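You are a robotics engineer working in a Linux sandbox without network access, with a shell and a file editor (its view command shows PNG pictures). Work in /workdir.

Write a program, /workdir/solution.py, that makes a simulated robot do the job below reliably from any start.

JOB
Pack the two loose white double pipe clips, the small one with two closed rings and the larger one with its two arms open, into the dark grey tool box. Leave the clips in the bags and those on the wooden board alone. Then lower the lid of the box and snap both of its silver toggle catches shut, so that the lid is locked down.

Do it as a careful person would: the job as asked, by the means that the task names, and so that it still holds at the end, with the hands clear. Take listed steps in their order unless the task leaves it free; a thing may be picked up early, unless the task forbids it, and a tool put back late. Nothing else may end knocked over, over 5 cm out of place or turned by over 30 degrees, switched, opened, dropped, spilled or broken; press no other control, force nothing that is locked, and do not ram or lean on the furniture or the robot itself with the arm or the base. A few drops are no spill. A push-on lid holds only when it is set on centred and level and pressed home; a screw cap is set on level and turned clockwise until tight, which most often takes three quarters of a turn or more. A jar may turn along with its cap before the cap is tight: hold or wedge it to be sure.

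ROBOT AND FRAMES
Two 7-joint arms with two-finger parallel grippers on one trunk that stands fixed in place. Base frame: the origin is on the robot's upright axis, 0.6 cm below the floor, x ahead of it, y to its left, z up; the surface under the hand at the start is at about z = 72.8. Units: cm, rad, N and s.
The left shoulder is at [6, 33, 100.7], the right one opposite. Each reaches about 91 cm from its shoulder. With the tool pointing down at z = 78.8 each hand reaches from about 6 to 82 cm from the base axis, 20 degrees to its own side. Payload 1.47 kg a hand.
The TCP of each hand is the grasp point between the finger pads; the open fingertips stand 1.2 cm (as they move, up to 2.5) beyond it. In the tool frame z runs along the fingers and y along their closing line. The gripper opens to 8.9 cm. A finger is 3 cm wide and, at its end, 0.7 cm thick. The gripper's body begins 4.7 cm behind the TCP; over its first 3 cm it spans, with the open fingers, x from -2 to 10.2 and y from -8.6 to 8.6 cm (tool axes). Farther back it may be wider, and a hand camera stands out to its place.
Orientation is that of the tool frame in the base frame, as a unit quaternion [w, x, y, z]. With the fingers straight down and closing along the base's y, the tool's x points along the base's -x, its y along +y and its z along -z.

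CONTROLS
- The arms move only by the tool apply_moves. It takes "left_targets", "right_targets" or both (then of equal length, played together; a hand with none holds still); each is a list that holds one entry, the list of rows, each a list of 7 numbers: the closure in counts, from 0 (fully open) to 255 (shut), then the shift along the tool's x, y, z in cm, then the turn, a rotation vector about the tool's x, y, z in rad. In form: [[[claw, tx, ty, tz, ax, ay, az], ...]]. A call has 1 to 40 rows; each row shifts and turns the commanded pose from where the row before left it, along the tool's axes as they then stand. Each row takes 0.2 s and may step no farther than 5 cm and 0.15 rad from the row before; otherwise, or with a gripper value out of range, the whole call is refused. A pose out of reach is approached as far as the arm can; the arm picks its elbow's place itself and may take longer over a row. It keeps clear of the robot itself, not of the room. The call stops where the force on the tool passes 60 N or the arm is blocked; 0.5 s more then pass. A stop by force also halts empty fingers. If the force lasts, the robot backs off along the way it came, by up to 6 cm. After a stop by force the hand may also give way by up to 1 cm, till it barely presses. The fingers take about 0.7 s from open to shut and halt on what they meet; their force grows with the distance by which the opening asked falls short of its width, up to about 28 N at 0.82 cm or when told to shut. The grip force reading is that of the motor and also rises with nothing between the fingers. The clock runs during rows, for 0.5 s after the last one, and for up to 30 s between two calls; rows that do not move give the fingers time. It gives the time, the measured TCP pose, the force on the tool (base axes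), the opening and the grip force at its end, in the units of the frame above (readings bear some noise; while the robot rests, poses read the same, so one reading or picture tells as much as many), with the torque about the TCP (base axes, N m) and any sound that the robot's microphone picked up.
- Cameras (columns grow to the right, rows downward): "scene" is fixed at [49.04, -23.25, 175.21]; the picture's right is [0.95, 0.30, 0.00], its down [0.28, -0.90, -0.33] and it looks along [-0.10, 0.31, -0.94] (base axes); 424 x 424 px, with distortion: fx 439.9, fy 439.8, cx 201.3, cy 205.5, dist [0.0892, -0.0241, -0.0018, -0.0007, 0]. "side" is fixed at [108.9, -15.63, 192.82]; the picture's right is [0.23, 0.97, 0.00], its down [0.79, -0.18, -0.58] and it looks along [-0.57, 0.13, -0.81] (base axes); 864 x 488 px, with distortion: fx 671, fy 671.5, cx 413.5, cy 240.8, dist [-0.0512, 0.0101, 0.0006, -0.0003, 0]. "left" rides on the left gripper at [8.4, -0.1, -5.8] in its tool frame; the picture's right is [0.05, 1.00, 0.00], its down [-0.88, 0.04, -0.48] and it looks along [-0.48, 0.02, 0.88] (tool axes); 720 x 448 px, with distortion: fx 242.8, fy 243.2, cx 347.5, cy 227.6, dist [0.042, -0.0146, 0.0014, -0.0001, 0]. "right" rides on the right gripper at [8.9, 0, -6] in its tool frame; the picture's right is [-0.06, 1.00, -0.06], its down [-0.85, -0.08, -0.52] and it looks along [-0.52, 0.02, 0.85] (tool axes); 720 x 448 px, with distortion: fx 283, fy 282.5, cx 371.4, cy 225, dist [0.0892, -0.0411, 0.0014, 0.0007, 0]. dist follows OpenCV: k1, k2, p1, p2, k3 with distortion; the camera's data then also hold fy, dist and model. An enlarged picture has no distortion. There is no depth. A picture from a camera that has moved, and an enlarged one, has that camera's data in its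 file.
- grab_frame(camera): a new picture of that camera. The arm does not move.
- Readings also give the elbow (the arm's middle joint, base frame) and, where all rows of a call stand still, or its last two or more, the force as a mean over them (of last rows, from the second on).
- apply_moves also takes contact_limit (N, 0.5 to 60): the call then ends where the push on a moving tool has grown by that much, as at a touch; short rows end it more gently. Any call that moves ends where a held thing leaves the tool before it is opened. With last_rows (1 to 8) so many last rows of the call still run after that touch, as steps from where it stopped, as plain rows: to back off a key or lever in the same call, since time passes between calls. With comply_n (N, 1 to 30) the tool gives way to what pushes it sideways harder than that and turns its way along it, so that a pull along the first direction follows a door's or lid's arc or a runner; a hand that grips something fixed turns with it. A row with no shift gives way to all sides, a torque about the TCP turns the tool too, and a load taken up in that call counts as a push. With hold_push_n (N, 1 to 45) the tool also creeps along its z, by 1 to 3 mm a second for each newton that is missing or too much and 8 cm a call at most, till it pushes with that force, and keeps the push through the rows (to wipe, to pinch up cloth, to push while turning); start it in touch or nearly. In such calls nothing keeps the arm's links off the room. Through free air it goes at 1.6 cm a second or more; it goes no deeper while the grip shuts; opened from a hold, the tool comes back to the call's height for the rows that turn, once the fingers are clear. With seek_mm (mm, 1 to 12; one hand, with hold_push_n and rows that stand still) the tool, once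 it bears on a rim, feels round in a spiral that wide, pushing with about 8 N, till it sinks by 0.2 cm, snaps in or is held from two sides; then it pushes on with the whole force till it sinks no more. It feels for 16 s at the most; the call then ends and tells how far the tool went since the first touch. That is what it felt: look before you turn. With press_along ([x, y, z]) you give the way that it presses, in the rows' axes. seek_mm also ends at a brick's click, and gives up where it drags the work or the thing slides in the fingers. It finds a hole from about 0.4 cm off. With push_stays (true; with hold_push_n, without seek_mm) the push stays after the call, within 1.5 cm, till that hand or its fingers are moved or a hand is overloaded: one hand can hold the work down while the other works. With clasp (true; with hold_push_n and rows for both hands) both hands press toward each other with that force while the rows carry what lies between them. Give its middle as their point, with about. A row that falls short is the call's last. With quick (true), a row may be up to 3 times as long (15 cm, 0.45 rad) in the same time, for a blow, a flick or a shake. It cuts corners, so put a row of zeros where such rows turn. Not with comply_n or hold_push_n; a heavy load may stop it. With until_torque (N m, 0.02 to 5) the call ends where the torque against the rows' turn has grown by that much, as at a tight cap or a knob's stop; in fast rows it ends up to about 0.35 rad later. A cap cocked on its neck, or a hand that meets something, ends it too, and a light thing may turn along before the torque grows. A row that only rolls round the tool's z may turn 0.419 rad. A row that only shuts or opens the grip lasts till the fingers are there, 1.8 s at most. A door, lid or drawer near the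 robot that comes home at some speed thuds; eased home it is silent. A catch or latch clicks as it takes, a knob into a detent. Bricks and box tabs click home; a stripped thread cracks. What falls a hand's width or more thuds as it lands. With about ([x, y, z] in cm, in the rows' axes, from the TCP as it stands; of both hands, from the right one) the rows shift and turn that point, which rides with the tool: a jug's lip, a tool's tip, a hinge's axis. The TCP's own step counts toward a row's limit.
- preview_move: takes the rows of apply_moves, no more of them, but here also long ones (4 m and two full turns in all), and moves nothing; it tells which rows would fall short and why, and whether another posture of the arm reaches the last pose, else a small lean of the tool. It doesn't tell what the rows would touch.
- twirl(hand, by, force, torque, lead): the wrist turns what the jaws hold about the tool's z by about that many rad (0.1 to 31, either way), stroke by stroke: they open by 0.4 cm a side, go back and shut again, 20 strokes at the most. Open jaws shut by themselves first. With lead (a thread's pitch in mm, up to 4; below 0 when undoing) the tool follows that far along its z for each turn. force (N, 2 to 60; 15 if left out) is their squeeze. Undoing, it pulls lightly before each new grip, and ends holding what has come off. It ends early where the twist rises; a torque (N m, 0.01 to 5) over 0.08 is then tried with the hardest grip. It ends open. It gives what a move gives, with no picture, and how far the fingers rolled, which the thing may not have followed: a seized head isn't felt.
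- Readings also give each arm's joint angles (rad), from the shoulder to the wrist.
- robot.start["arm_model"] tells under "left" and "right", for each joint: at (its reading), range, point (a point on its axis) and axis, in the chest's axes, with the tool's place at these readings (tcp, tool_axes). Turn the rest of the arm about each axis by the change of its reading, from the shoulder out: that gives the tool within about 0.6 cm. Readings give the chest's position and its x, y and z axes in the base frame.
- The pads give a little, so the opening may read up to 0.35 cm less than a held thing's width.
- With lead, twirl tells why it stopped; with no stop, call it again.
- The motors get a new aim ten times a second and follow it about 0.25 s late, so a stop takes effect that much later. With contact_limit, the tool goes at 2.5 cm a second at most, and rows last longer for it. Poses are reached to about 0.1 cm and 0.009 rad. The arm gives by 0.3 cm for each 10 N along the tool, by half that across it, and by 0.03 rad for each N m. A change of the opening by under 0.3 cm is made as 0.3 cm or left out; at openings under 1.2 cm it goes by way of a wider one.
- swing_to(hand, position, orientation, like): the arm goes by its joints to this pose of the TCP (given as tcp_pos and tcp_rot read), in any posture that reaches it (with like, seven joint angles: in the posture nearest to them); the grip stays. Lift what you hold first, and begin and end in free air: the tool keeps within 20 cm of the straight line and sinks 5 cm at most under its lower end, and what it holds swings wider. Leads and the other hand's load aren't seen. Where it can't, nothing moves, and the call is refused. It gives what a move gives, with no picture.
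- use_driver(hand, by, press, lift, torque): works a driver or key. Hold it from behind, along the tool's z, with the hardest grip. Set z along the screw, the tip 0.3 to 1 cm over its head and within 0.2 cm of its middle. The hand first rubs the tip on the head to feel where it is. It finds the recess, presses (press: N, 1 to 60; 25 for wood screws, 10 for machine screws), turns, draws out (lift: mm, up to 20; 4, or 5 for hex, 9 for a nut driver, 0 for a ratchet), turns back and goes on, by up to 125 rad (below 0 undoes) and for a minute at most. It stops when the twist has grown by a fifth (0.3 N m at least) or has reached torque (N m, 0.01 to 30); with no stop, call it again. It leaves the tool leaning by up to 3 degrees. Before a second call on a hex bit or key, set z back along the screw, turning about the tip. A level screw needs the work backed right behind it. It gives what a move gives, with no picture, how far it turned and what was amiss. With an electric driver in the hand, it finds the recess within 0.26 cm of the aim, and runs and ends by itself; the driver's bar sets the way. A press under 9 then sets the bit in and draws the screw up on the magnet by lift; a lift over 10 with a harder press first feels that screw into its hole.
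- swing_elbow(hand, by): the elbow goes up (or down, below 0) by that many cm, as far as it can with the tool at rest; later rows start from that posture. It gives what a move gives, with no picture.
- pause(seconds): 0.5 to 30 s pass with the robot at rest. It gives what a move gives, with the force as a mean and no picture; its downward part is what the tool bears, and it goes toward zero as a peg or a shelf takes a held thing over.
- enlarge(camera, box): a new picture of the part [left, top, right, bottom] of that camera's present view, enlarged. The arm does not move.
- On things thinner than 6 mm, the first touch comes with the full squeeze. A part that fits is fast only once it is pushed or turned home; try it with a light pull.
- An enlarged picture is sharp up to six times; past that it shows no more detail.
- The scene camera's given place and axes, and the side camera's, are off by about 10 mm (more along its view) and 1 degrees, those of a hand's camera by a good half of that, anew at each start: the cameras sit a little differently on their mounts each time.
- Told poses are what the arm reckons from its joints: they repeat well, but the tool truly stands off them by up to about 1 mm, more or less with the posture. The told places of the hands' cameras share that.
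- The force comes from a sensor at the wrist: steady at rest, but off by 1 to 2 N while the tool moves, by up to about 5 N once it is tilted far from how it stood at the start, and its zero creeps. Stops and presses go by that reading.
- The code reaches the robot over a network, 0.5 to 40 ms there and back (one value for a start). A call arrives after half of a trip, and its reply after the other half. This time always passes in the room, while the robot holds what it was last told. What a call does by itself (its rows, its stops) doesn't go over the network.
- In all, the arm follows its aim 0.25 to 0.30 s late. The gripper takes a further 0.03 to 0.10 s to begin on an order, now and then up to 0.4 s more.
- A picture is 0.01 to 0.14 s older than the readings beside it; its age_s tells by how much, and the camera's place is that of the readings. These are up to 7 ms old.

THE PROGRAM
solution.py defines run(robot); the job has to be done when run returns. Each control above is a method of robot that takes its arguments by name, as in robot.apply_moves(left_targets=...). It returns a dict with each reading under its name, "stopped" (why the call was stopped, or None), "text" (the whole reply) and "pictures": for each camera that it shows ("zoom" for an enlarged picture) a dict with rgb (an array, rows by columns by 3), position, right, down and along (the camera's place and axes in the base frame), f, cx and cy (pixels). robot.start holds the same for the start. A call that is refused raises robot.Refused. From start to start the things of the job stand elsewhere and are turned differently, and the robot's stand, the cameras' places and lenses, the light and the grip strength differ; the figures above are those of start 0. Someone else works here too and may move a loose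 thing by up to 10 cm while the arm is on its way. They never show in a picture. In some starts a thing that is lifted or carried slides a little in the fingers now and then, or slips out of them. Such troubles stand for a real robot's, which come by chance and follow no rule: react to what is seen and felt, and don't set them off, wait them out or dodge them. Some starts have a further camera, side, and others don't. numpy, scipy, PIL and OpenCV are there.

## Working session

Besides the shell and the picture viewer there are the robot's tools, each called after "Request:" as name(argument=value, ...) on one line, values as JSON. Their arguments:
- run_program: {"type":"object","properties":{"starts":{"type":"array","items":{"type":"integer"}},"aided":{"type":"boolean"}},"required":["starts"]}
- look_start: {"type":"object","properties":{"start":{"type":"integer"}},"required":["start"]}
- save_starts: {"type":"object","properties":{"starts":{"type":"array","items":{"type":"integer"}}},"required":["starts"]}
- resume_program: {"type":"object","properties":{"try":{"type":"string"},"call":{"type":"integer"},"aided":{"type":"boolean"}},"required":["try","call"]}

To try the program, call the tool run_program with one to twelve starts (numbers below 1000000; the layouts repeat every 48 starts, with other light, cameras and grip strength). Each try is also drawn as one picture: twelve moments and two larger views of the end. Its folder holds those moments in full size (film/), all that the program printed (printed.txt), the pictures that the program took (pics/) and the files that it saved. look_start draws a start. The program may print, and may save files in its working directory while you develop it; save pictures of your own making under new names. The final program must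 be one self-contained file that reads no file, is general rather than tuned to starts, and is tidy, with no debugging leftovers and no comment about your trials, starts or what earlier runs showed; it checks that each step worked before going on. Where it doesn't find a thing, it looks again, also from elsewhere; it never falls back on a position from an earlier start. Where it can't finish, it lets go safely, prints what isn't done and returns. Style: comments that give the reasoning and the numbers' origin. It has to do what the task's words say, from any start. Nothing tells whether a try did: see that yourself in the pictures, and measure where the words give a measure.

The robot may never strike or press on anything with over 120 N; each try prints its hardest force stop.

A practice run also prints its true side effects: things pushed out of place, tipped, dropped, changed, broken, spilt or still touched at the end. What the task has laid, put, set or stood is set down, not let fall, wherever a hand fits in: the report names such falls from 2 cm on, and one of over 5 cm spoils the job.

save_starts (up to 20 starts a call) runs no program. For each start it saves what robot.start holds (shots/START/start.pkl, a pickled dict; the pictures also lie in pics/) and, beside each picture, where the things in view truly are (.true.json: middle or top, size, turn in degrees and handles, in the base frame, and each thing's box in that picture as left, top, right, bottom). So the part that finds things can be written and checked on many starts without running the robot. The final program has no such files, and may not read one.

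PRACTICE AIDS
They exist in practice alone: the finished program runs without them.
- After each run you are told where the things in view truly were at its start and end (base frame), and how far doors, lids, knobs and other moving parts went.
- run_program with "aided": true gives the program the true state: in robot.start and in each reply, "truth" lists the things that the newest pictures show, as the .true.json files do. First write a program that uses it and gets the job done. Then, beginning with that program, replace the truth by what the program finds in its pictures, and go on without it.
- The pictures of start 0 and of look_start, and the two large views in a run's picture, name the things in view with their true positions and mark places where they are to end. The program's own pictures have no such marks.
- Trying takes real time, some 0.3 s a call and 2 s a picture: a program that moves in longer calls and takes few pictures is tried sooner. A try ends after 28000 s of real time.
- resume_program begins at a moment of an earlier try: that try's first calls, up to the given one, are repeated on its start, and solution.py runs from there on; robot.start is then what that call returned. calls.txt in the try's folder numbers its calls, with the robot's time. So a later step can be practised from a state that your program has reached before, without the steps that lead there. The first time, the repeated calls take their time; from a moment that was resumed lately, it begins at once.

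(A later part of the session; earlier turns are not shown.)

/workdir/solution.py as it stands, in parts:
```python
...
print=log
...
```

```bash
cd /workdir; python3 - <<'E'
import json,numpy as np,cv2
c=json.load(open('start0/pics/000_side.json'))
def bp(u,v,z):
    n=cv2.undistortPoints(np.array([[[u,v]]],float),np.array([[c['f'],0,c['cx']],[0,c['fy'],c['cy']],[0,0,1]]),np.array(c['dist']))[0,0]
    d=n[0]*np.array(c['right'])+n[1]*np.array(c['down'])+c['along']; return (np.array(c['position'])+d*(z-c['position'][2])/d[2]).round(1)
for u,v in [(186,149),(190,249),(587,170),(373,126),(245,203),(521,150)]: print(bp(u,v,74))
E
mkdir -p src; cat > src/10_motion.py <<'E'
import itertools

import cv2
import numpy as np
from scipy.optimize import least_squares

UP = np.array([0.0, 0.0, 1.0])


class Setback(Exception):
    """A step did not work out; the caller may look again and retry."""


# --------------------------------------------------------------------------- geometry
# A pose is (position, rotation matrix with the tool's axes as columns).
# A block is (middle, axes as columns, half sizes). A ball is a row [x, y, z, radius].

def unit(v):
    return np.asarray(v, float) / np.linalg.norm(v)


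def heading(angle):
    return np.array([np.cos(angle), np.sin(angle), 0.0])


def bearing(v):
    return np.arctan2(v[1], v[0])


def turn(vector):
    return cv2.Rodrigues(np.asarray(vector, float))[0]


def turn_vector(matrix):
    return cv2.Rodrigues(np.ascontiguousarray(matrix))[0].ravel()


def frame(z, x):
    """Tool axes with the fingers along z and the camera's side as near to x as can be."""
    z = unit(z)
    x = unit(x - np.dot(x, z) * z)
    return np.column_stack([x, np.cross(z, x), z])


def shifted(pose, by):
    return pose[0] + by, pose[1]


def backed(pose, distance):
    return shifted(pose, -distance * pose[1][:, 2])


def line(*poses, step=4.0):
    """Poses along straight legs, one per row and without the first; a row may go 5 cm and 0.15 rad."""
    path = []
    for (p0, R0), (p1, R1) in zip(poses, poses[1:]):
        vector = turn_vector(R0.T @ R1)
        rows = int(max(np.linalg.norm(p1 - p0) / step, np.linalg.norm(vector) / 0.14)) + 1
        path += [(p0 + (p1 - p0) * t, R0 @ turn(vector * t)) for t in np.arange(1, rows + 1) / rows]
    return path


def block(origin, axes, *spans):
    """The block that covers a (from, to) span along each of the axes, counted from the origin."""
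    spans = np.array(spans, float)
    return origin + axes @ spans.mean(axis=1), axes, np.abs(spans[:, 1] - spans[:, 0]) / 2


def gap_to_blocks(balls, blocks):
    if not blocks:
        return np.inf
    middles, axes, halves = (np.array(part) for part in zip(*blocks))
    out = np.abs((balls[None, :, :3] - middles[:, None]) @ axes) - halves[:, None]
    distance = np.linalg.norm(np.maximum(out, 0), axis=2) + np.minimum(out.max(axis=2), 0)
    return (distance - balls[:, 3]).min()


def gap_between(balls, others):
    distance = np.linalg.norm(balls[:, None, :3] - others[None, :, :3], axis=2)
    return (distance - balls[:, 3:] - others[:, 3]).min()


# --------------------------------------------------------------------------- the robot's shape
FULL_OPENING = 8.9
WRIST_TO_TCP = 24.7     # along the tool's z, from the arm model
# The plate that carries both arms, and the mast between them, measured in the side camera's picture.
TRUNK = [block(np.zeros(3), np.eye(3), (-12, 21), (-47, 47), (60, 75)),
         block(np.zeros(3), np.eye(3), (-10, 0), (-4, 4), (60, 220))]


def fingertip(opening):
    """How far the fingertips stand beyond the TCP: they swing forward as the linkage shuts."""
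    return float(np.interp(opening, [2.2, 4.4, 6.7, FULL_OPENING], [2.5, 2.35, 1.95, 1.2]))


def hand_balls(pose, opening):
    """The fingers and the rest of the hand as two sets of balls, measured from pictures of its profile."""
    tip, pad = fingertip(opening), opening / 2
    knuckle = np.interp(opening, [0, FULL_OPENING], [4.6, 7.9])
    knuckle_z = -np.interp(opening, [0, 4.4, FULL_OPENING], [3.9, 4.8, 6.7])
    fingers, body = [], [(0, 0, -16.5, 4.2), (9.4, 0, -7.2, 2.3), (5.8, 0, -10, 1.0)]
    for side in (-1, 1):
        fingers += [(x, side * (pad + 0.35), tip - 0.4, 0.4) for x in (-1.15, 0, 1.15)]
        fingers += [(x, side * (pad + 0.6), tip - back, 0.6) for x in (-0.95, 0.95) for back in (1.9, 3.2)]
        body += [(x, side * (pad + 1.0), tip - 4.7, 0.9) for x in (-0.7, 0.7)]
        body += [(0, side * knuckle, knuckle_z, 0.9),
                 (0, side * (pad + 1 + knuckle) / 2, (tip - 4.7 + knuckle_z) / 2, 1.0)]
        body += [(x, side * y, -5.8, 1.4) for x in (-1.3, 1.3) for y in (1.3, 3.9)]
        body += [(x, side * 2.8, -8.5, 2.4) for x in (-0.7, 0.7)]
        body += [(0, side * 1.5, -12, 3.6), (0, side * 4.2, -16.5, 1.2)]
        body += [(-4.3, side * 0.6, z, 1.5) for z in (-9.3, -10.9)]
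    parts = np.array(fingers, float), np.array(body, float)
    for balls in parts:
        balls[:, :3] = balls[:, :3] @ pose[1].T + pose[0]
    return parts


class Chain:
    """Kinematics of one arm, from robot.start["arm_model"]."""

    def __init__(self, start, hand):
        model = start["arm_model"][hand]
        axes, origin = np.array(start["chest axes"], float), np.array(start["chest position"], float)
        self.zero = np.array(model["at"])
        self.points = np.array(model["point"]) @ axes + origin
        self.axes = np.array([unit(axis) for axis in np.array(model["axis"]) @ axes])
        self.tool = np.array(model["tcp"]) @ axes + origin, turn(turn_vector((np.array(model["tool_axes"]) @ axes).T))
        self.shoulder = self.points[0]
        # Plans stay 0.1 rad inside each range. The elbow also keeps off full stretch (0.4 rad by the
        # model), and neither it nor the wrist folds so far that the arm would meet itself.
        low, high = np.array(model["range"]).T
        self.low = np.maximum(low + 0.1, [-9, -1.7, -9, 0.6, -9, -9, -9])
        self.high = np.minimum(high - 0.1, [9, 1.7, 9, 2.85, 9, 2.5, 9])

    def forward(self, q):
        """The tool's pose, and a point and the axis of each joint."""
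        R, t = np.eye(3), np.zeros(3)
        points, axes = np.empty((7, 3)), np.empty((7, 3))
        for i, change in enumerate(q - self.zero):
            points[i], axes[i] = R @ self.points[i] + t, R @ self.axes[i]
            R = R @ turn(self.axes[i] * change)
            t = points[i] - R @ self.points[i]
        return (R @ self.tool[0] + t, R @ self.tool[1]), points, axes

    def track(self, q, pose, free=1.0, rounds=12):
        """The joints after the least motion from q to the pose, as the controller does it; None if out of reach."""
        for _ in range(rounds):
            (p, R), points, axes = self.forward(q)
            error = np.r_[(pose[0] - p) / 30, turn_vector(pose[1] @ R.T)]    # 30 cm weigh as much as 1 rad
            if np.linalg.norm(error) < 2e-3:
                return q
            J = np.vstack([np.cross(axes, p - points).T / 30, axes.T]) * free
            change = J.T @ np.linalg.solve(J @ J.T + 5e-4 * np.eye(6), error)
            q = q + change * min(1.0, 0.3 / np.abs(change).max())
        return None

    def folded(self, angle):
        """A posture with the hand high up and drawn in, pointing down, at this bearing from the shoulder."""
        return np.array([angle * np.sign(self.axes[0, 2]), -0.7, 0, 1.55, 0, 2.0, 0])

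    def elbow_up(self, pose):
        """The posture for a pose with the elbow straight above the arm (joint 3 at zero), or None."""
        p, R = pose
        q = self.folded(bearing(p - WRIST_TO_TCP * R[:, 2] - self.shoulder)) + [0, 0.7, 0, 0.2, 0, -0.8, 0]
        p0, R0 = self.forward(q)[0]
        # Tilt and roll are blended in apart, so that the last joint takes the short way from its middle.
        tilt = np.cross(R0[:, 2], R[:, 2])
        tilt *= np.arccos(np.clip(R0[:, 2] @ R[:, 2], -1, 1)) / max(np.linalg.norm(tilt), 1e-9)
        roll = turn_vector((turn(tilt) @ R0).T @ R)
        for t in (0.25, 0.5, 0.75, 1.0):
            q = self.track(q, (p0 + (p - p0) * t, turn(tilt * t) @ R0 @ turn(roll * t)),
                           free=np.array([1, 1, 0, 1, 1, 1, 1]), rounds=20)
            if q is None:
                return None
        q[6] = (q[6] + np.pi) % (2 * np.pi) - np.pi
        return q if self.slack(q) > 0 else None

    def slack(self, q):
        return min((q - self.low).min(), (self.high - q).min())

    def balls(self, q):
        """Column with upper arm, and forearm with wrist. The links bulge sideways at elbow and wrist."""
        (p, R), points, axes = self.forward(q)
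        shoulder, elbow, wrist = points[1], points[3], points[5]
        along = axes[4] * np.sign(axes[4] @ (wrist - elbow))
        upper = [[*(shoulder - UP * drop), 7.0] for drop in (10, 20)]
        upper += [[*(shoulder + (elbow - shoulder) * t), 8.5] for t in (0, 0.33, 0.67, 1)]
        fore = [[*(wrist - along * back), 5.5] for back in (18, 24, 30)]
        fore += [[*(wrist - along * back + axes[5] * side), 4.8] for back in (0, 6, 12) for side in (-4, 4)]
        fore += [[*(p - R[:, 2] * back), 4.8] for back in (21, 25.5)]
        return np.array(upper), np.array(fore)


class Leg:
    """A stretch of a planned move: its poses, the opening meanwhile, and what to keep how far off."""

    def __init__(self, path, opening, blocks, margin, touched=()):
        self.path, self.opening, self.margin = path, opening, margin
        self.blocks = list(blocks)
        self.touched = list(touched)    # blocks that the fingers, but nothing else, may touch


class Arm:
    """Moves one arm, and plans its moves beforehand, because the controller does not keep off the room."""

    def __init__(self, robot, hand, readings):
        self.robot, self.hand = robot, hand
        self.readings = readings    # shared by both arms, as each call reports on both
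        self.chain = Chain(robot.start, hand)
        self.pose = self.measured    # the commanded pose, from which the rows count
        self.asked = FULL_OPENING
        self.other = None
        self.heard = ""

    @property
    def measured(self):
        w, *v = self.readings[self.hand + "_tcp_rot"]
        sine = max(np.linalg.norm(v), 1e-9)
        return (np.array(self.readings[self.hand + "_tcp_pos"], float),
                turn(np.array(v) / sine * 2 * np.arctan2(sine, w)))

    @property
    def joints(self):
        return np.array(self.readings[self.hand + "_joint angles"], float)

    @property
    def opening(self):
        return self.readings[self.hand + "_opening"]

    @property
    def force(self):
        return np.array(self.readings[self.hand + "_force"], float)

    def balls(self):
        return np.vstack([*self.chain.balls(self.joints), *hand_balls(self.measured, self.opening)])

    # ---- moving

    def follow(self, path, openings=None, **options):
        """Play the poses, one per row. Returns why the move was stopped, or None."""
        if openings is None:
            openings = [self.asked] * len(path)
        rows = []
        for (p0, R0), (p1, R1), opening in zip([self.pose] + path, path, openings):
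            counts = int(round(255 * np.clip(1 - opening / FULL_OPENING, 0, 1)))
            rows.append([counts, *(R0.T @ (p1 - p0)).tolist(), *turn_vector(R0.T @ R1).tolist()])
        stopped = None
        while rows and not stopped:
            reply = self.robot.apply_moves(**{self.hand + "_targets": [rows[:40]]}, **options)
            self.readings.update(reply)
            self.heard += str(reply.get("heard") or "")
            stopped, rows = reply["stopped"], rows[40:]
        self.asked = openings[-1]
        # After a stop, a press or a shortfall the controller no longer aims at the path's end.
        self.pose = self.measured if stopped or not self.is_at(path[-1], 0.3) else path[-1]
        return stopped

    def is_at(self, pose, within):
        """Whether the hand is within so many cm of the pose; a turn counts by its effect 12 cm away."""
        p, R = self.measured
        return max(np.linalg.norm(p - pose[0]), 12 * np.linalg.norm(turn_vector(R.T @ pose[1]))) < within

    def move(self, path, openings=None, **options):
        """Follow a path that has to be free, and check that the hand got to its end."""
        stopped = self.follow(path, openings, **options)
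        if stopped or not self.is_at(path[-1], 0.9):
            raise Setback(f"the {self.hand} hand did not get to its aim ({stopped or 'it fell short'})")

    def grip(self, opening):
        self.follow([self.pose], [opening])
        return self.opening

    def raise_elbow(self, blocks):
        """Least-motion tracking lets the elbow wander sideways; bring it back up where there is room."""
        best = self.chain.elbow_up(self.pose)
        if best is None:
            return
        sag = self.chain.forward(best)[1][3, 2] - self.chain.forward(self.joints)[1][3, 2]
        postures = [self.joints + (best - self.joints) * t for t in (0.33, 0.67, 1)]
        if sag > 1.5 and all(gap_to_blocks(np.vstack(self.chain.balls(q)), blocks) > 1 for q in postures):
            try:
                self.readings.update(self.robot.swing_elbow(hand=self.hand, by=float(min(sag, 20))))
            except self.robot.Refused:
                pass    # the plans start from the measured posture either way

    # ---- planning

    def room(self, q, pose, leg, others):
        """The least gap in cm between this arm and anything that it must not touch."""
        upper, fore = self.chain.balls(q)
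        fingers, body = hand_balls(pose, leg.opening)
        outer = np.vstack([fore, body, fingers])
        # The controller holds some distance of its own from the robot's parts, taken as 2 cm.
        own = min(gap_between(np.vstack([upper, outer]), others), gap_between(np.vstack([body, fingers]), upper),
                  gap_to_blocks(outer, TRUNK)) - 2
        return min(gap_to_blocks(np.vstack([upper[3:], fore, body]), leg.blocks + leg.touched),
                   gap_to_blocks(fingers, leg.blocks), own + leg.margin)

    def rehearse(self, q, legs, allowed=np.inf):
        """Play the legs on the model. Gives the last posture and how much was to spare, or None.

        A move that begins in a tight place may keep the gap that it has there (allowed) until it is out.
        """
        others, spare = self.other.balls(), np.inf
        for leg in legs:
            for pose in leg.path:
                before, q = q, self.chain.track(q, pose)
                # A joint that leaps within one row means a singular posture.
                if q is None or np.abs(q - before).max() > 0.5:
                    return None
                room, slack = self.room(q, pose, leg, others), self.chain.slack(q)
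                if room < min(leg.margin, allowed) or slack < min(0, self.chain.slack(before)):
                    return None
                allowed = max(allowed, room - 0.2)
                spare = min(spare, room - leg.margin, 5 * slack)
        return q, spare

    def ways(self, goal):
        """Paths from here to the goal: direct ones, ones over the top, and ones by way of a drawn-in arm."""
        def swing(q0, q1):
            count = int(np.abs(q1 - q0).max() / 0.02) + 2
            return [self.chain.forward(q0 + (q1 - q0) * t)[0] for t in np.linspace(0, 1, count)]

        def thinned(poses):
            kept = [poses[0]]
            for pose, after in zip(poses[1:], poses[2:]):
                if len(line(kept[-1], after)) > 1:
                    kept.append(pose)
            return line(self.pose, *kept[1:], goal)

        top = max(self.pose[0][2], goal[0][2])
        ends = []
        for height in (None, top, top + 8, top + 16, top + 26):
            first, last = (pose if height is None else shifted(pose, UP * (height - pose[0][2]))
                           for pose in (self.pose, goal))
            q0, q1 = self.chain.track(self.joints, first, rounds=30), self.chain.elbow_up(last)
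            if q0 is not None and q1 is not None:
                ends.append((line(self.pose, first), q0, q1, line(last, goal)))
                turning = swing(q0, q1)
                straight = [(p, R) for p, (_, R) in zip(np.linspace(first[0], last[0], len(turning)), turning)]
                for middle in (straight, turning):
                    yield thinned([self.pose] + ends[-1][0] + middle + ends[-1][3])
        for (rise, q0, _, _), (_, _, q1, sink) in itertools.product(ends[::2], repeat=2):
            outward = np.sign(self.chain.shoulder[1])
            for angle in (0.0, 0.6 * outward, -0.6 * outward):
                via = self.chain.folded(angle)
                yield thinned([self.pose] + rise + swing(q0, via) + swing(via, q1) + sink)

    def route(self, goal, blocks, then=()):
        """A path to the goal that keeps 1.5 cm off the blocks and leaves a posture fit for the legs after it."""
        allowed = self.room(self.joints, self.pose, Leg([], self.opening, blocks, 1.5), self.other.balls()) - 0.2
        for path in self.ways(goal):
            arrived = self.rehearse(self.joints, [Leg(path, self.opening, blocks, 1.5)], allowed)
            if arrived and self.rehearse(arrived[0], then):
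                return path
        return None

    def spare(self, begin, legs):
        """How much room and joint range the legs leave when begun elbow up; None if they cannot be done."""
        q = self.chain.elbow_up(begin)
        done = None if q is None else self.rehearse(q, legs)
        return done[1] if done else None
E
cat > dev/t_collect.py <<'E'

_f=open('log.txt','w')
def log(*a): print(*a,file=_f,flush=True)
def run(robot):
    np.set_printoptions(precision=2,suppress=True,linewidth=200)
    rd=dict(robot.start); L=Arm(robot,'left',rd); R=Arm(robot,'right',rd); L.other=R; R.other=L
    T={t['name']:t for t in robot.start['truth']}
    import pickle; data=[]
    def mount(A):
        c=robot.start['pictures'][A.hand]; p,Q=A.measured
        return Q.T@(c['position']-p), Q.T@np.column_stack([c['right'],c['down'],c['along']]), c
    M={A.hand:mount(A) for A in (L,R)}
    def shot(cam,tag,box=None):
        h,w=robot.start['pictures'][cam]['rgb'].shape[:2]
        z=robot.enlarge(camera=cam,box=box or [0,0,w,h])['pictures']['zoom']
        data.append(dict(tag=tag,cam=cam,pic=z,rd={k:v for k,v in rd.items() if k.startswith(('left','right'))}))
    def look(A,eye,target,blocks,tag,half=None,yaws=(0,.8,-.8,1.6,-1.6,2.4,-2.4)):
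        o,C,c=M[A.hand]
        ax=unit(C[:,2]-.15*C[:,1]); F=frame(ax,np.array([1.,0,0]))
        for y in yaws:
            Q=frame(target-eye,heading(bearing(eye-A.chain.shoulder)+y))@F.T
            g=(eye-Q@o,Q)
            if A.chain.elbow_up(g) is None: continue
            path=A.route(g,blocks)
            if path:
                q=A.rehearse(A.joints,[Leg(path,8.9,[],0)])
                st=A.follow(path); log(tag,y,len(path),st,A.measured[0]-g[0],A.joints,q and np.abs(q[0]-A.joints).max(),rd['time'])
                box=None
                if half:
                    d=C.T@ax; u,v=c['cx']+c['f']*d[0]/d[2],c['cy']+c['f']*d[1]/d[2]; k=c['f']*half/np.linalg.norm(eye-target)
                    box=[int(u-k),int(v-k),int(u+k),int(v+k)]
                shot(A.hand,tag,box); return
        log(tag,'no way')
    zs=min(L.pose[0][2],R.pose[0][2])
    blocks=[block(np.zeros(3),np.eye(3),(27,150),(-100,100),(0,zs-8))]
    shot('left','start'); shot('right','start')
    for A in (L,R):
        q=A.joints; A.raise_elbow(blocks); log('elbow',q,A.joints,rd['time'],rd['text'][-100:])
    look(L,np.array([45,38,zs+8.]),np.array([55,22,zs-45.]),blocks,'survey')
    look(R,np.array([48,-3,zs+8.]),np.array([55,5,zs-45.]),blocks,'survey')
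    look(R,np.array([45,-38,zs+8.]),np.array([55,-18,zs-45.]),blocks,'survey')
    look(L,np.array([52,12,zs+8.]),np.array([54,8,zs-45.]),blocks,'survey')
    shot('scene','scene')
    l=T['tool box lid'];lc=np.array(T['left tool box catch']['pivot']);rc=np.array(T['right tool box catch']['pivot'])
    a=unit(lc-rc); b=np.cross(a,UP); Ln=np.linalg.norm(lc-rc)/.56; pv=np.array(l['pivot']); z0=T['small double pipe clip']['foot_top_z'][0]
    ax=np.column_stack([b,a,UP])
    blocks=[block(np.zeros(3),np.eye(3),(27,150),(-100,100),(0,z0+7)),block(pv,ax,(-.53*Ln-6,0),(-Ln/2,Ln/2),(-15,0)),block(pv,ax,(0,12),(-Ln/2,Ln/2),(-3,.53*Ln))]
    look(R,np.array([52,-28,z0+42.]),np.array([52,-28,z0]),blocks,'scan',22)
    for n in ('small','large'):
        c=np.array(T[n+' double pipe clip']['centre'])
        look(R,c+UP*28,c,blocks,n,9)
    pickle.dump(dict(data=data,start=robot.start),open('data.pkl','wb'))
E
cat src/10_motion.py dev/t_collect.py > solution.py
cat > dev/fake.py <<'E'
"""Kinematic stand-in for the robot, to try the planner offline."""
import pickle,numpy as np,json,glob
from scipy.spatial.transform import Rotation as Rot
class Fake:
    class Refused(Exception): pass
    def __init__(s,S,n):
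        s.S=S; s.start=pickle.load(open(f'/workdir/shots/{n}/start.pkl','rb'))
        T={}
        for f in glob.glob(f'/workdir/shots/{n}/pics/*.true.json'):
            for t in json.load(open(f))['things']: T[t['name']]=t
        s.start['truth']=list(T.values())
        s.ch={h:S.Chain(s.start,h) for h in ('left','right')}; s.q={h:c.zero.copy() for h,c in s.ch.items()}
        s.cmd={h:c.forward(s.q[h])[0] for h,c in s.ch.items()}; s.op={h:8.9 for h in s.ch}; s.t=0; s.calls=0; s.width=0
    def rd(s):
        r=dict(stopped=None,text='',time=round(s.t,1)); s.calls+=1
        for h,c in s.ch.items():
            p,R=c.forward(s.q[h])[0]
            r.update({h+'_tcp_pos':p,h+'_tcp_rot':Rot.from_matrix(R).as_quat(scalar_first=True),h+'_joint angles':s.q[h],h+'_opening':s.op[h],h+'_force':[0,0,0]})
        return r
    def apply_moves(s,left_targets=None,right_targets=None,**kw):
        for h,t in (('left',left_targets),('right',right_targets)):
            if not t: continue
            assert 1<=len(t[0])<=40
            for row in t[0]:
                assert np.linalg.norm(row[1:4])<=5 and np.linalg.norm(row[4:])<=.15,row
                p,R=s.cmd[h]; s.cmd[h]=(p+R@row[1:4],R@s.S.turn(row[4:])); q=s.ch[h].track(s.q[h],s.cmd[h]); assert q is not None
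                s.q[h]=q; s.op[h]=8.9*(1-row[0]/255); s.t+=.2
        s.t+=.5
        return s.rd()
    def swing_elbow(s,hand,by):
        s.q[hand]=s.ch[hand].elbow_up(s.cmd[hand]); return s.rd()
    def enlarge(s,camera,box): return dict(pictures=dict(zoom=None))
E
cat > /tmp/r.py <<'E'
import sys,os,time; sys.path[:0]=['/workdir','/workdir/dev']; os.chdir('/tmp')
import solution as S; from fake import Fake
for n in (0,7,21,27,82):
    t=time.time(); S.log('==',n); S.run(Fake(S,n)); S.log(time.time()-t)
E
python3 /tmp/r.py; cat /tmp/log.txt | cut -c1-150
```

```text
[-13.2 -44.   74. ]
[ 17.2 -44.   74. ]
[15.4 48.3 74. ]
[-10.3   1.8  74. ]
[  7.1 -31.3  74. ]
[ 5.7 35.1 74. ]
== 0
elbow [ 1.43 -0.64 -0.7   1.72 -0.41  1.91 -2.45] [ 0.21 -0.39  0.    1.75  0.    1.78 -2.93] 0 
elbow [ 0.62 -0.13 -0.01  1.38 -0.    1.89 -2.52] [ 0.62 -0.13 -0.01  1.38 -0.    1.89 -2.52] 0 
survey 0 28 None [ 0.01 -0.01  0.02] [-0.59 -0.79  0.19  2.21  0.54  1.32 -0.25] 0.0009433651397463549 6.1
survey 0 21 None [ 0.02 -0.03  0.03] [ 0.3  -0.44  0.23  2.09  0.27  0.91 -0.18] 0.0014573932065636008 10.8
survey 0 8 None [ 0.   -0.    0.02] [-0.   -0.83 -0.16  2.32  0.28  1.11  0.02] 0.002054860483822196 12.9
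survey 0 6 None [ 0.01 -0.01  0.02] [-0.46 -0.49  0.63  1.88  0.43  1.27 -0.29] 0.0010758651565150323 14.6
scan 0 5 None [ 0.04 -0.02  0.04] [ 0.04 -0.57  0.05  2.44  0.09  0.87 -0.08] 0.001798987340488889 16.1
small 0 6 None [ 0.03 -0.01  0.03] [ 0.21 -0.09  0.21  2.42  0.14  0.41 -0.12] 0.0019190589443028039 17.8
large 0.8 6 None [ 0.04 -0.02  0.03] [ 0.26 -0.48 -0.23  2.69  0.37  0.8  -1.34] 0.002087106706662123 19.5
0.2374262809753418
== 7
elbow [ 0.73 -0.11  0.11  1.36  0.01  1.9  -2.3 ] [ 0.73 -0.11  0.11  1.36  0.01  1.9  -2.3 ] 0.0 sition: [-0.02, -0.01, 100.7]
chest axes: [[1.0, 0.0001, 0.0], [-0.0001, 1.0, 0.0], [0.0, 0.0, 1.0]]
elbow [ 1.19 -0.7  -0.45  1.96 -0.29  1.83 -2.37] [ 0.38 -0.59  0.    1.97  0.    1.76 -2.76] 0 
survey 0 28 None [-0.03 -0.01  0.  ] [-0.19 -0.8  -0.03  2.32  0.29  1.17 -0.06] 0.0012141237161643614 6.1
survey 0 20 None [-0.04 -0.01 -0.  ] [-0.16 -0.5   0.56  2.07  0.49  1.04 -0.35] 0.0014451934711607883 10.6
survey 0 8 None [-0.03 -0.01 -0.01] [-0.39 -0.79  0.04  2.3   0.51  1.27 -0.21] 0.0007998897573304742 12.7
survey 0 7 None [-0.02 -0.03  0.  ] [ 0.01 -0.41  0.32  1.99  0.2   1.15 -0.13] 0.0007140832690812893 14.6
scan 0 4 None [-0.03 -0.01 -0.  ] [-0.36 -0.57  0.36  2.37  0.31  1.   -0.26] 0.0009187877298426073 15.9
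small 0 4 None [-0.03 -0.01 -0.  ] [-0.35 -0.65  0.34  2.82  0.4   0.65 -0.31] 0.0010986511310571156 17.2
large 0 5 None [-0.02 -0.   -0.  ] [-0.58 -0.03  0.39  2.32  0.07  0.53 -0.07] 0.0013469145713421588 18.7
0.21163296699523926
== 21
elbow [ 0.71 -0.23 -0.02  1.18 -0.    2.2  -2.45] [ 0.71 -0.23 -0.02  1.18 -0.    2.2  -2.45] 0.0 osition: [0.01, 0.01, 100.69]
chest axes: [[1.0, -0.0002, 0.0], [0.0002, 1.0, 0.0], [0.0, 0.0, 1.0]]
elbow [ 0.7  -0.05  0.06  0.98  0.    2.21 -2.38] [ 0.7  -0.05  0.06  0.98  0.    2.21 -2.38] 0.0 osition: [0.01, 0.01, 100.69]
chest axes: [[1.0, -0.0002, 0.0], [0.0002, 1.0, 0.0], [0.0, 0.0, 1.0]]
survey 0 27 None [ 0.01 -0.01  0.  ] [-0.16 -0.62 -0.05  1.82  0.32  1.42  0.03] 0.0009356530849295996 5.9
survey 0 20 None [-0.01  0.01 -0.  ] [ 0.42 -0.3   0.14  1.6   0.09  1.25 -0.04] 0.00043587108867249036 10.4
survey 0 8 None [-0.01  0.03 -0.01] [ 0.16 -0.66 -0.22  1.82  0.13  1.41  0.2 ] 0.0005396480751134192 12.5
survey 0 6 None [ 0.   -0.01  0.01] [ 0.03 -0.24  0.29  1.45  0.2   1.48 -0.08] 0.0007732932253590175 14.2
scan 0 5 None [ 0.02  0.02 -0.  ] [ 0.19 -0.54 -0.06  2.11 -0.08  1.17  0.04] 0.0005595130210140908 15.7
small 0 6 None [-0.02  0.02 -0.01] [ 0.31 -0.3   0.02  2.3  -0.03  0.74  0.01] 0.0005157828850769763 17.4
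large 0 5 None [ 0.02  0.02 -0.  ] [ 0.07 -0.61 -0.12  2.54 -0.14  0.82  0.1 ] 0.0007128441513047923 18.9
0.21206378936767578
== 27
elbow [-1.04 -0.68  0.37  1.66  0.27  2.12  2.53] [-1.04 -0.68  0.37  1.66  0.27  2.12  2.53] 0.0 osition: [0.01, -0.0, 100.71]
chest axes: [[1.0, -0.0001, 0.0], [0.0001, 1.0, 0.0], [0.0, 0.0, 1.0]]
elbow [ 0.89  0.06  0.07  1.21 -0.01  1.88 -2.18] [ 0.89  0.06  0.07  1.21 -0.01  1.88 -2.18] 0.0 osition: [0.01, -0.0, 100.71]
chest axes: [[1.0, -0.0001, 0.0], [0.0001, 1.0, 0.0], [0.0, 0.0, 1.0]]
survey 0 23 None [ 0.   -0.02 -0.01] [-0.09 -0.74 -0.11  2.12  0.29  1.31 -0.  ] 0.0006402019354262434 5.1
survey 0 22 None [0.01 0.01 0.  ] [ 0.51 -0.44  0.07  2.06  0.18  0.88 -0.11] 0.0006599970203808869 10.0
survey 0 8 None [ 0.01  0.01 -0.01] [ 0.17 -0.86 -0.24  2.28  0.15  1.07  0.15] 0.0008369950696285322 12.1
survey 0 7 None [-0.01 -0.01 -0.  ] [ 0.12 -0.34  0.21  1.77  0.21  1.34 -0.11] 0.0005139601092443158 14.0
scan 0 4 None [-0.02  0.03 -0.02] [ 0.23 -0.6  -0.11  2.35 -0.02  0.93  0.01] 0.0008139562176001647 15.3
small 0 4 None [ 0.02  0.02 -0.01] [ 0.3  -0.6  -0.08  2.73  0.01  0.55 -0.03] 0.0010472181682265047 16.6
large 0 7 None [ 0.01  0.02 -0.02] [ 0.28  0.16 -0.18  2.    0.16  0.53 -0.13] 0.0006720065296269007 18.5
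0.2112565040588379
== 82
elbow [ 0.67 -0.27  0.06  1.43  0.02  1.98 -2.41] [ 0.67 -0.27  0.06  1.43  0.02  1.98 -2.41] 0.0 
chest position: [0.0, 0.02, 100.71]
chest axes: [[1.0, 0.0, 0.0], [0.0, 1.0, 0.0], [0.0, 0.0, 1.0]]
elbow [-1.45 -0.14  0.55  1.4   0.07  1.86  2.26] [-1.45 -0.14  0.55  1.4   0.07  1.86  2.26] 0.0 
chest position: [0.0, 0.02, 100.71]
chest axes: [[1.0, 0.0, 0.0], [0.0, 1.0, 0.0], [0.0, 0.0, 1.0]]
survey 0 29 None [-0.02  0.03  0.02] [-0.27 -0.79 -0.01  2.22  0.43  1.17 -0.13] 0.000548951896233052 6.3
survey 0 28 None [-0.01  0.03 -0.02] [-0.22 -0.55  0.6   2.01  0.52  0.95 -0.34] 0.0008526977607111741 12.4
survey 0 8 None [-0.01  0.03 -0.01] [-0.44 -0.81  0.11  2.23  0.51  1.19 -0.15] 0.0006200852990335404 14.5
survey 0 7 None [-0.    0.02  0.02] [-0.08 -0.42  0.34  1.89  0.34  1.17 -0.22] 0.00039970428477614783 16.4
scan 0 5 None [-0.01  0.03 -0.01] [-0.42 -0.64  0.44  2.46  0.36  0.82 -0.28] 0.0008632603301440001 17.9
small 0 5 None [-0.02  0.02 -0.01] [-0.49 -0.48  0.48  2.76  0.41  0.36 -0.28] 0.0008629655546825155 19.4
large 0.8 9 None [-0.01  0.02 -0.01] [-0.03 -0.28  0.05  2.55  0.65  0.69 -1.49] 0.0006328776403177194 21.7
1.265716552734375
```

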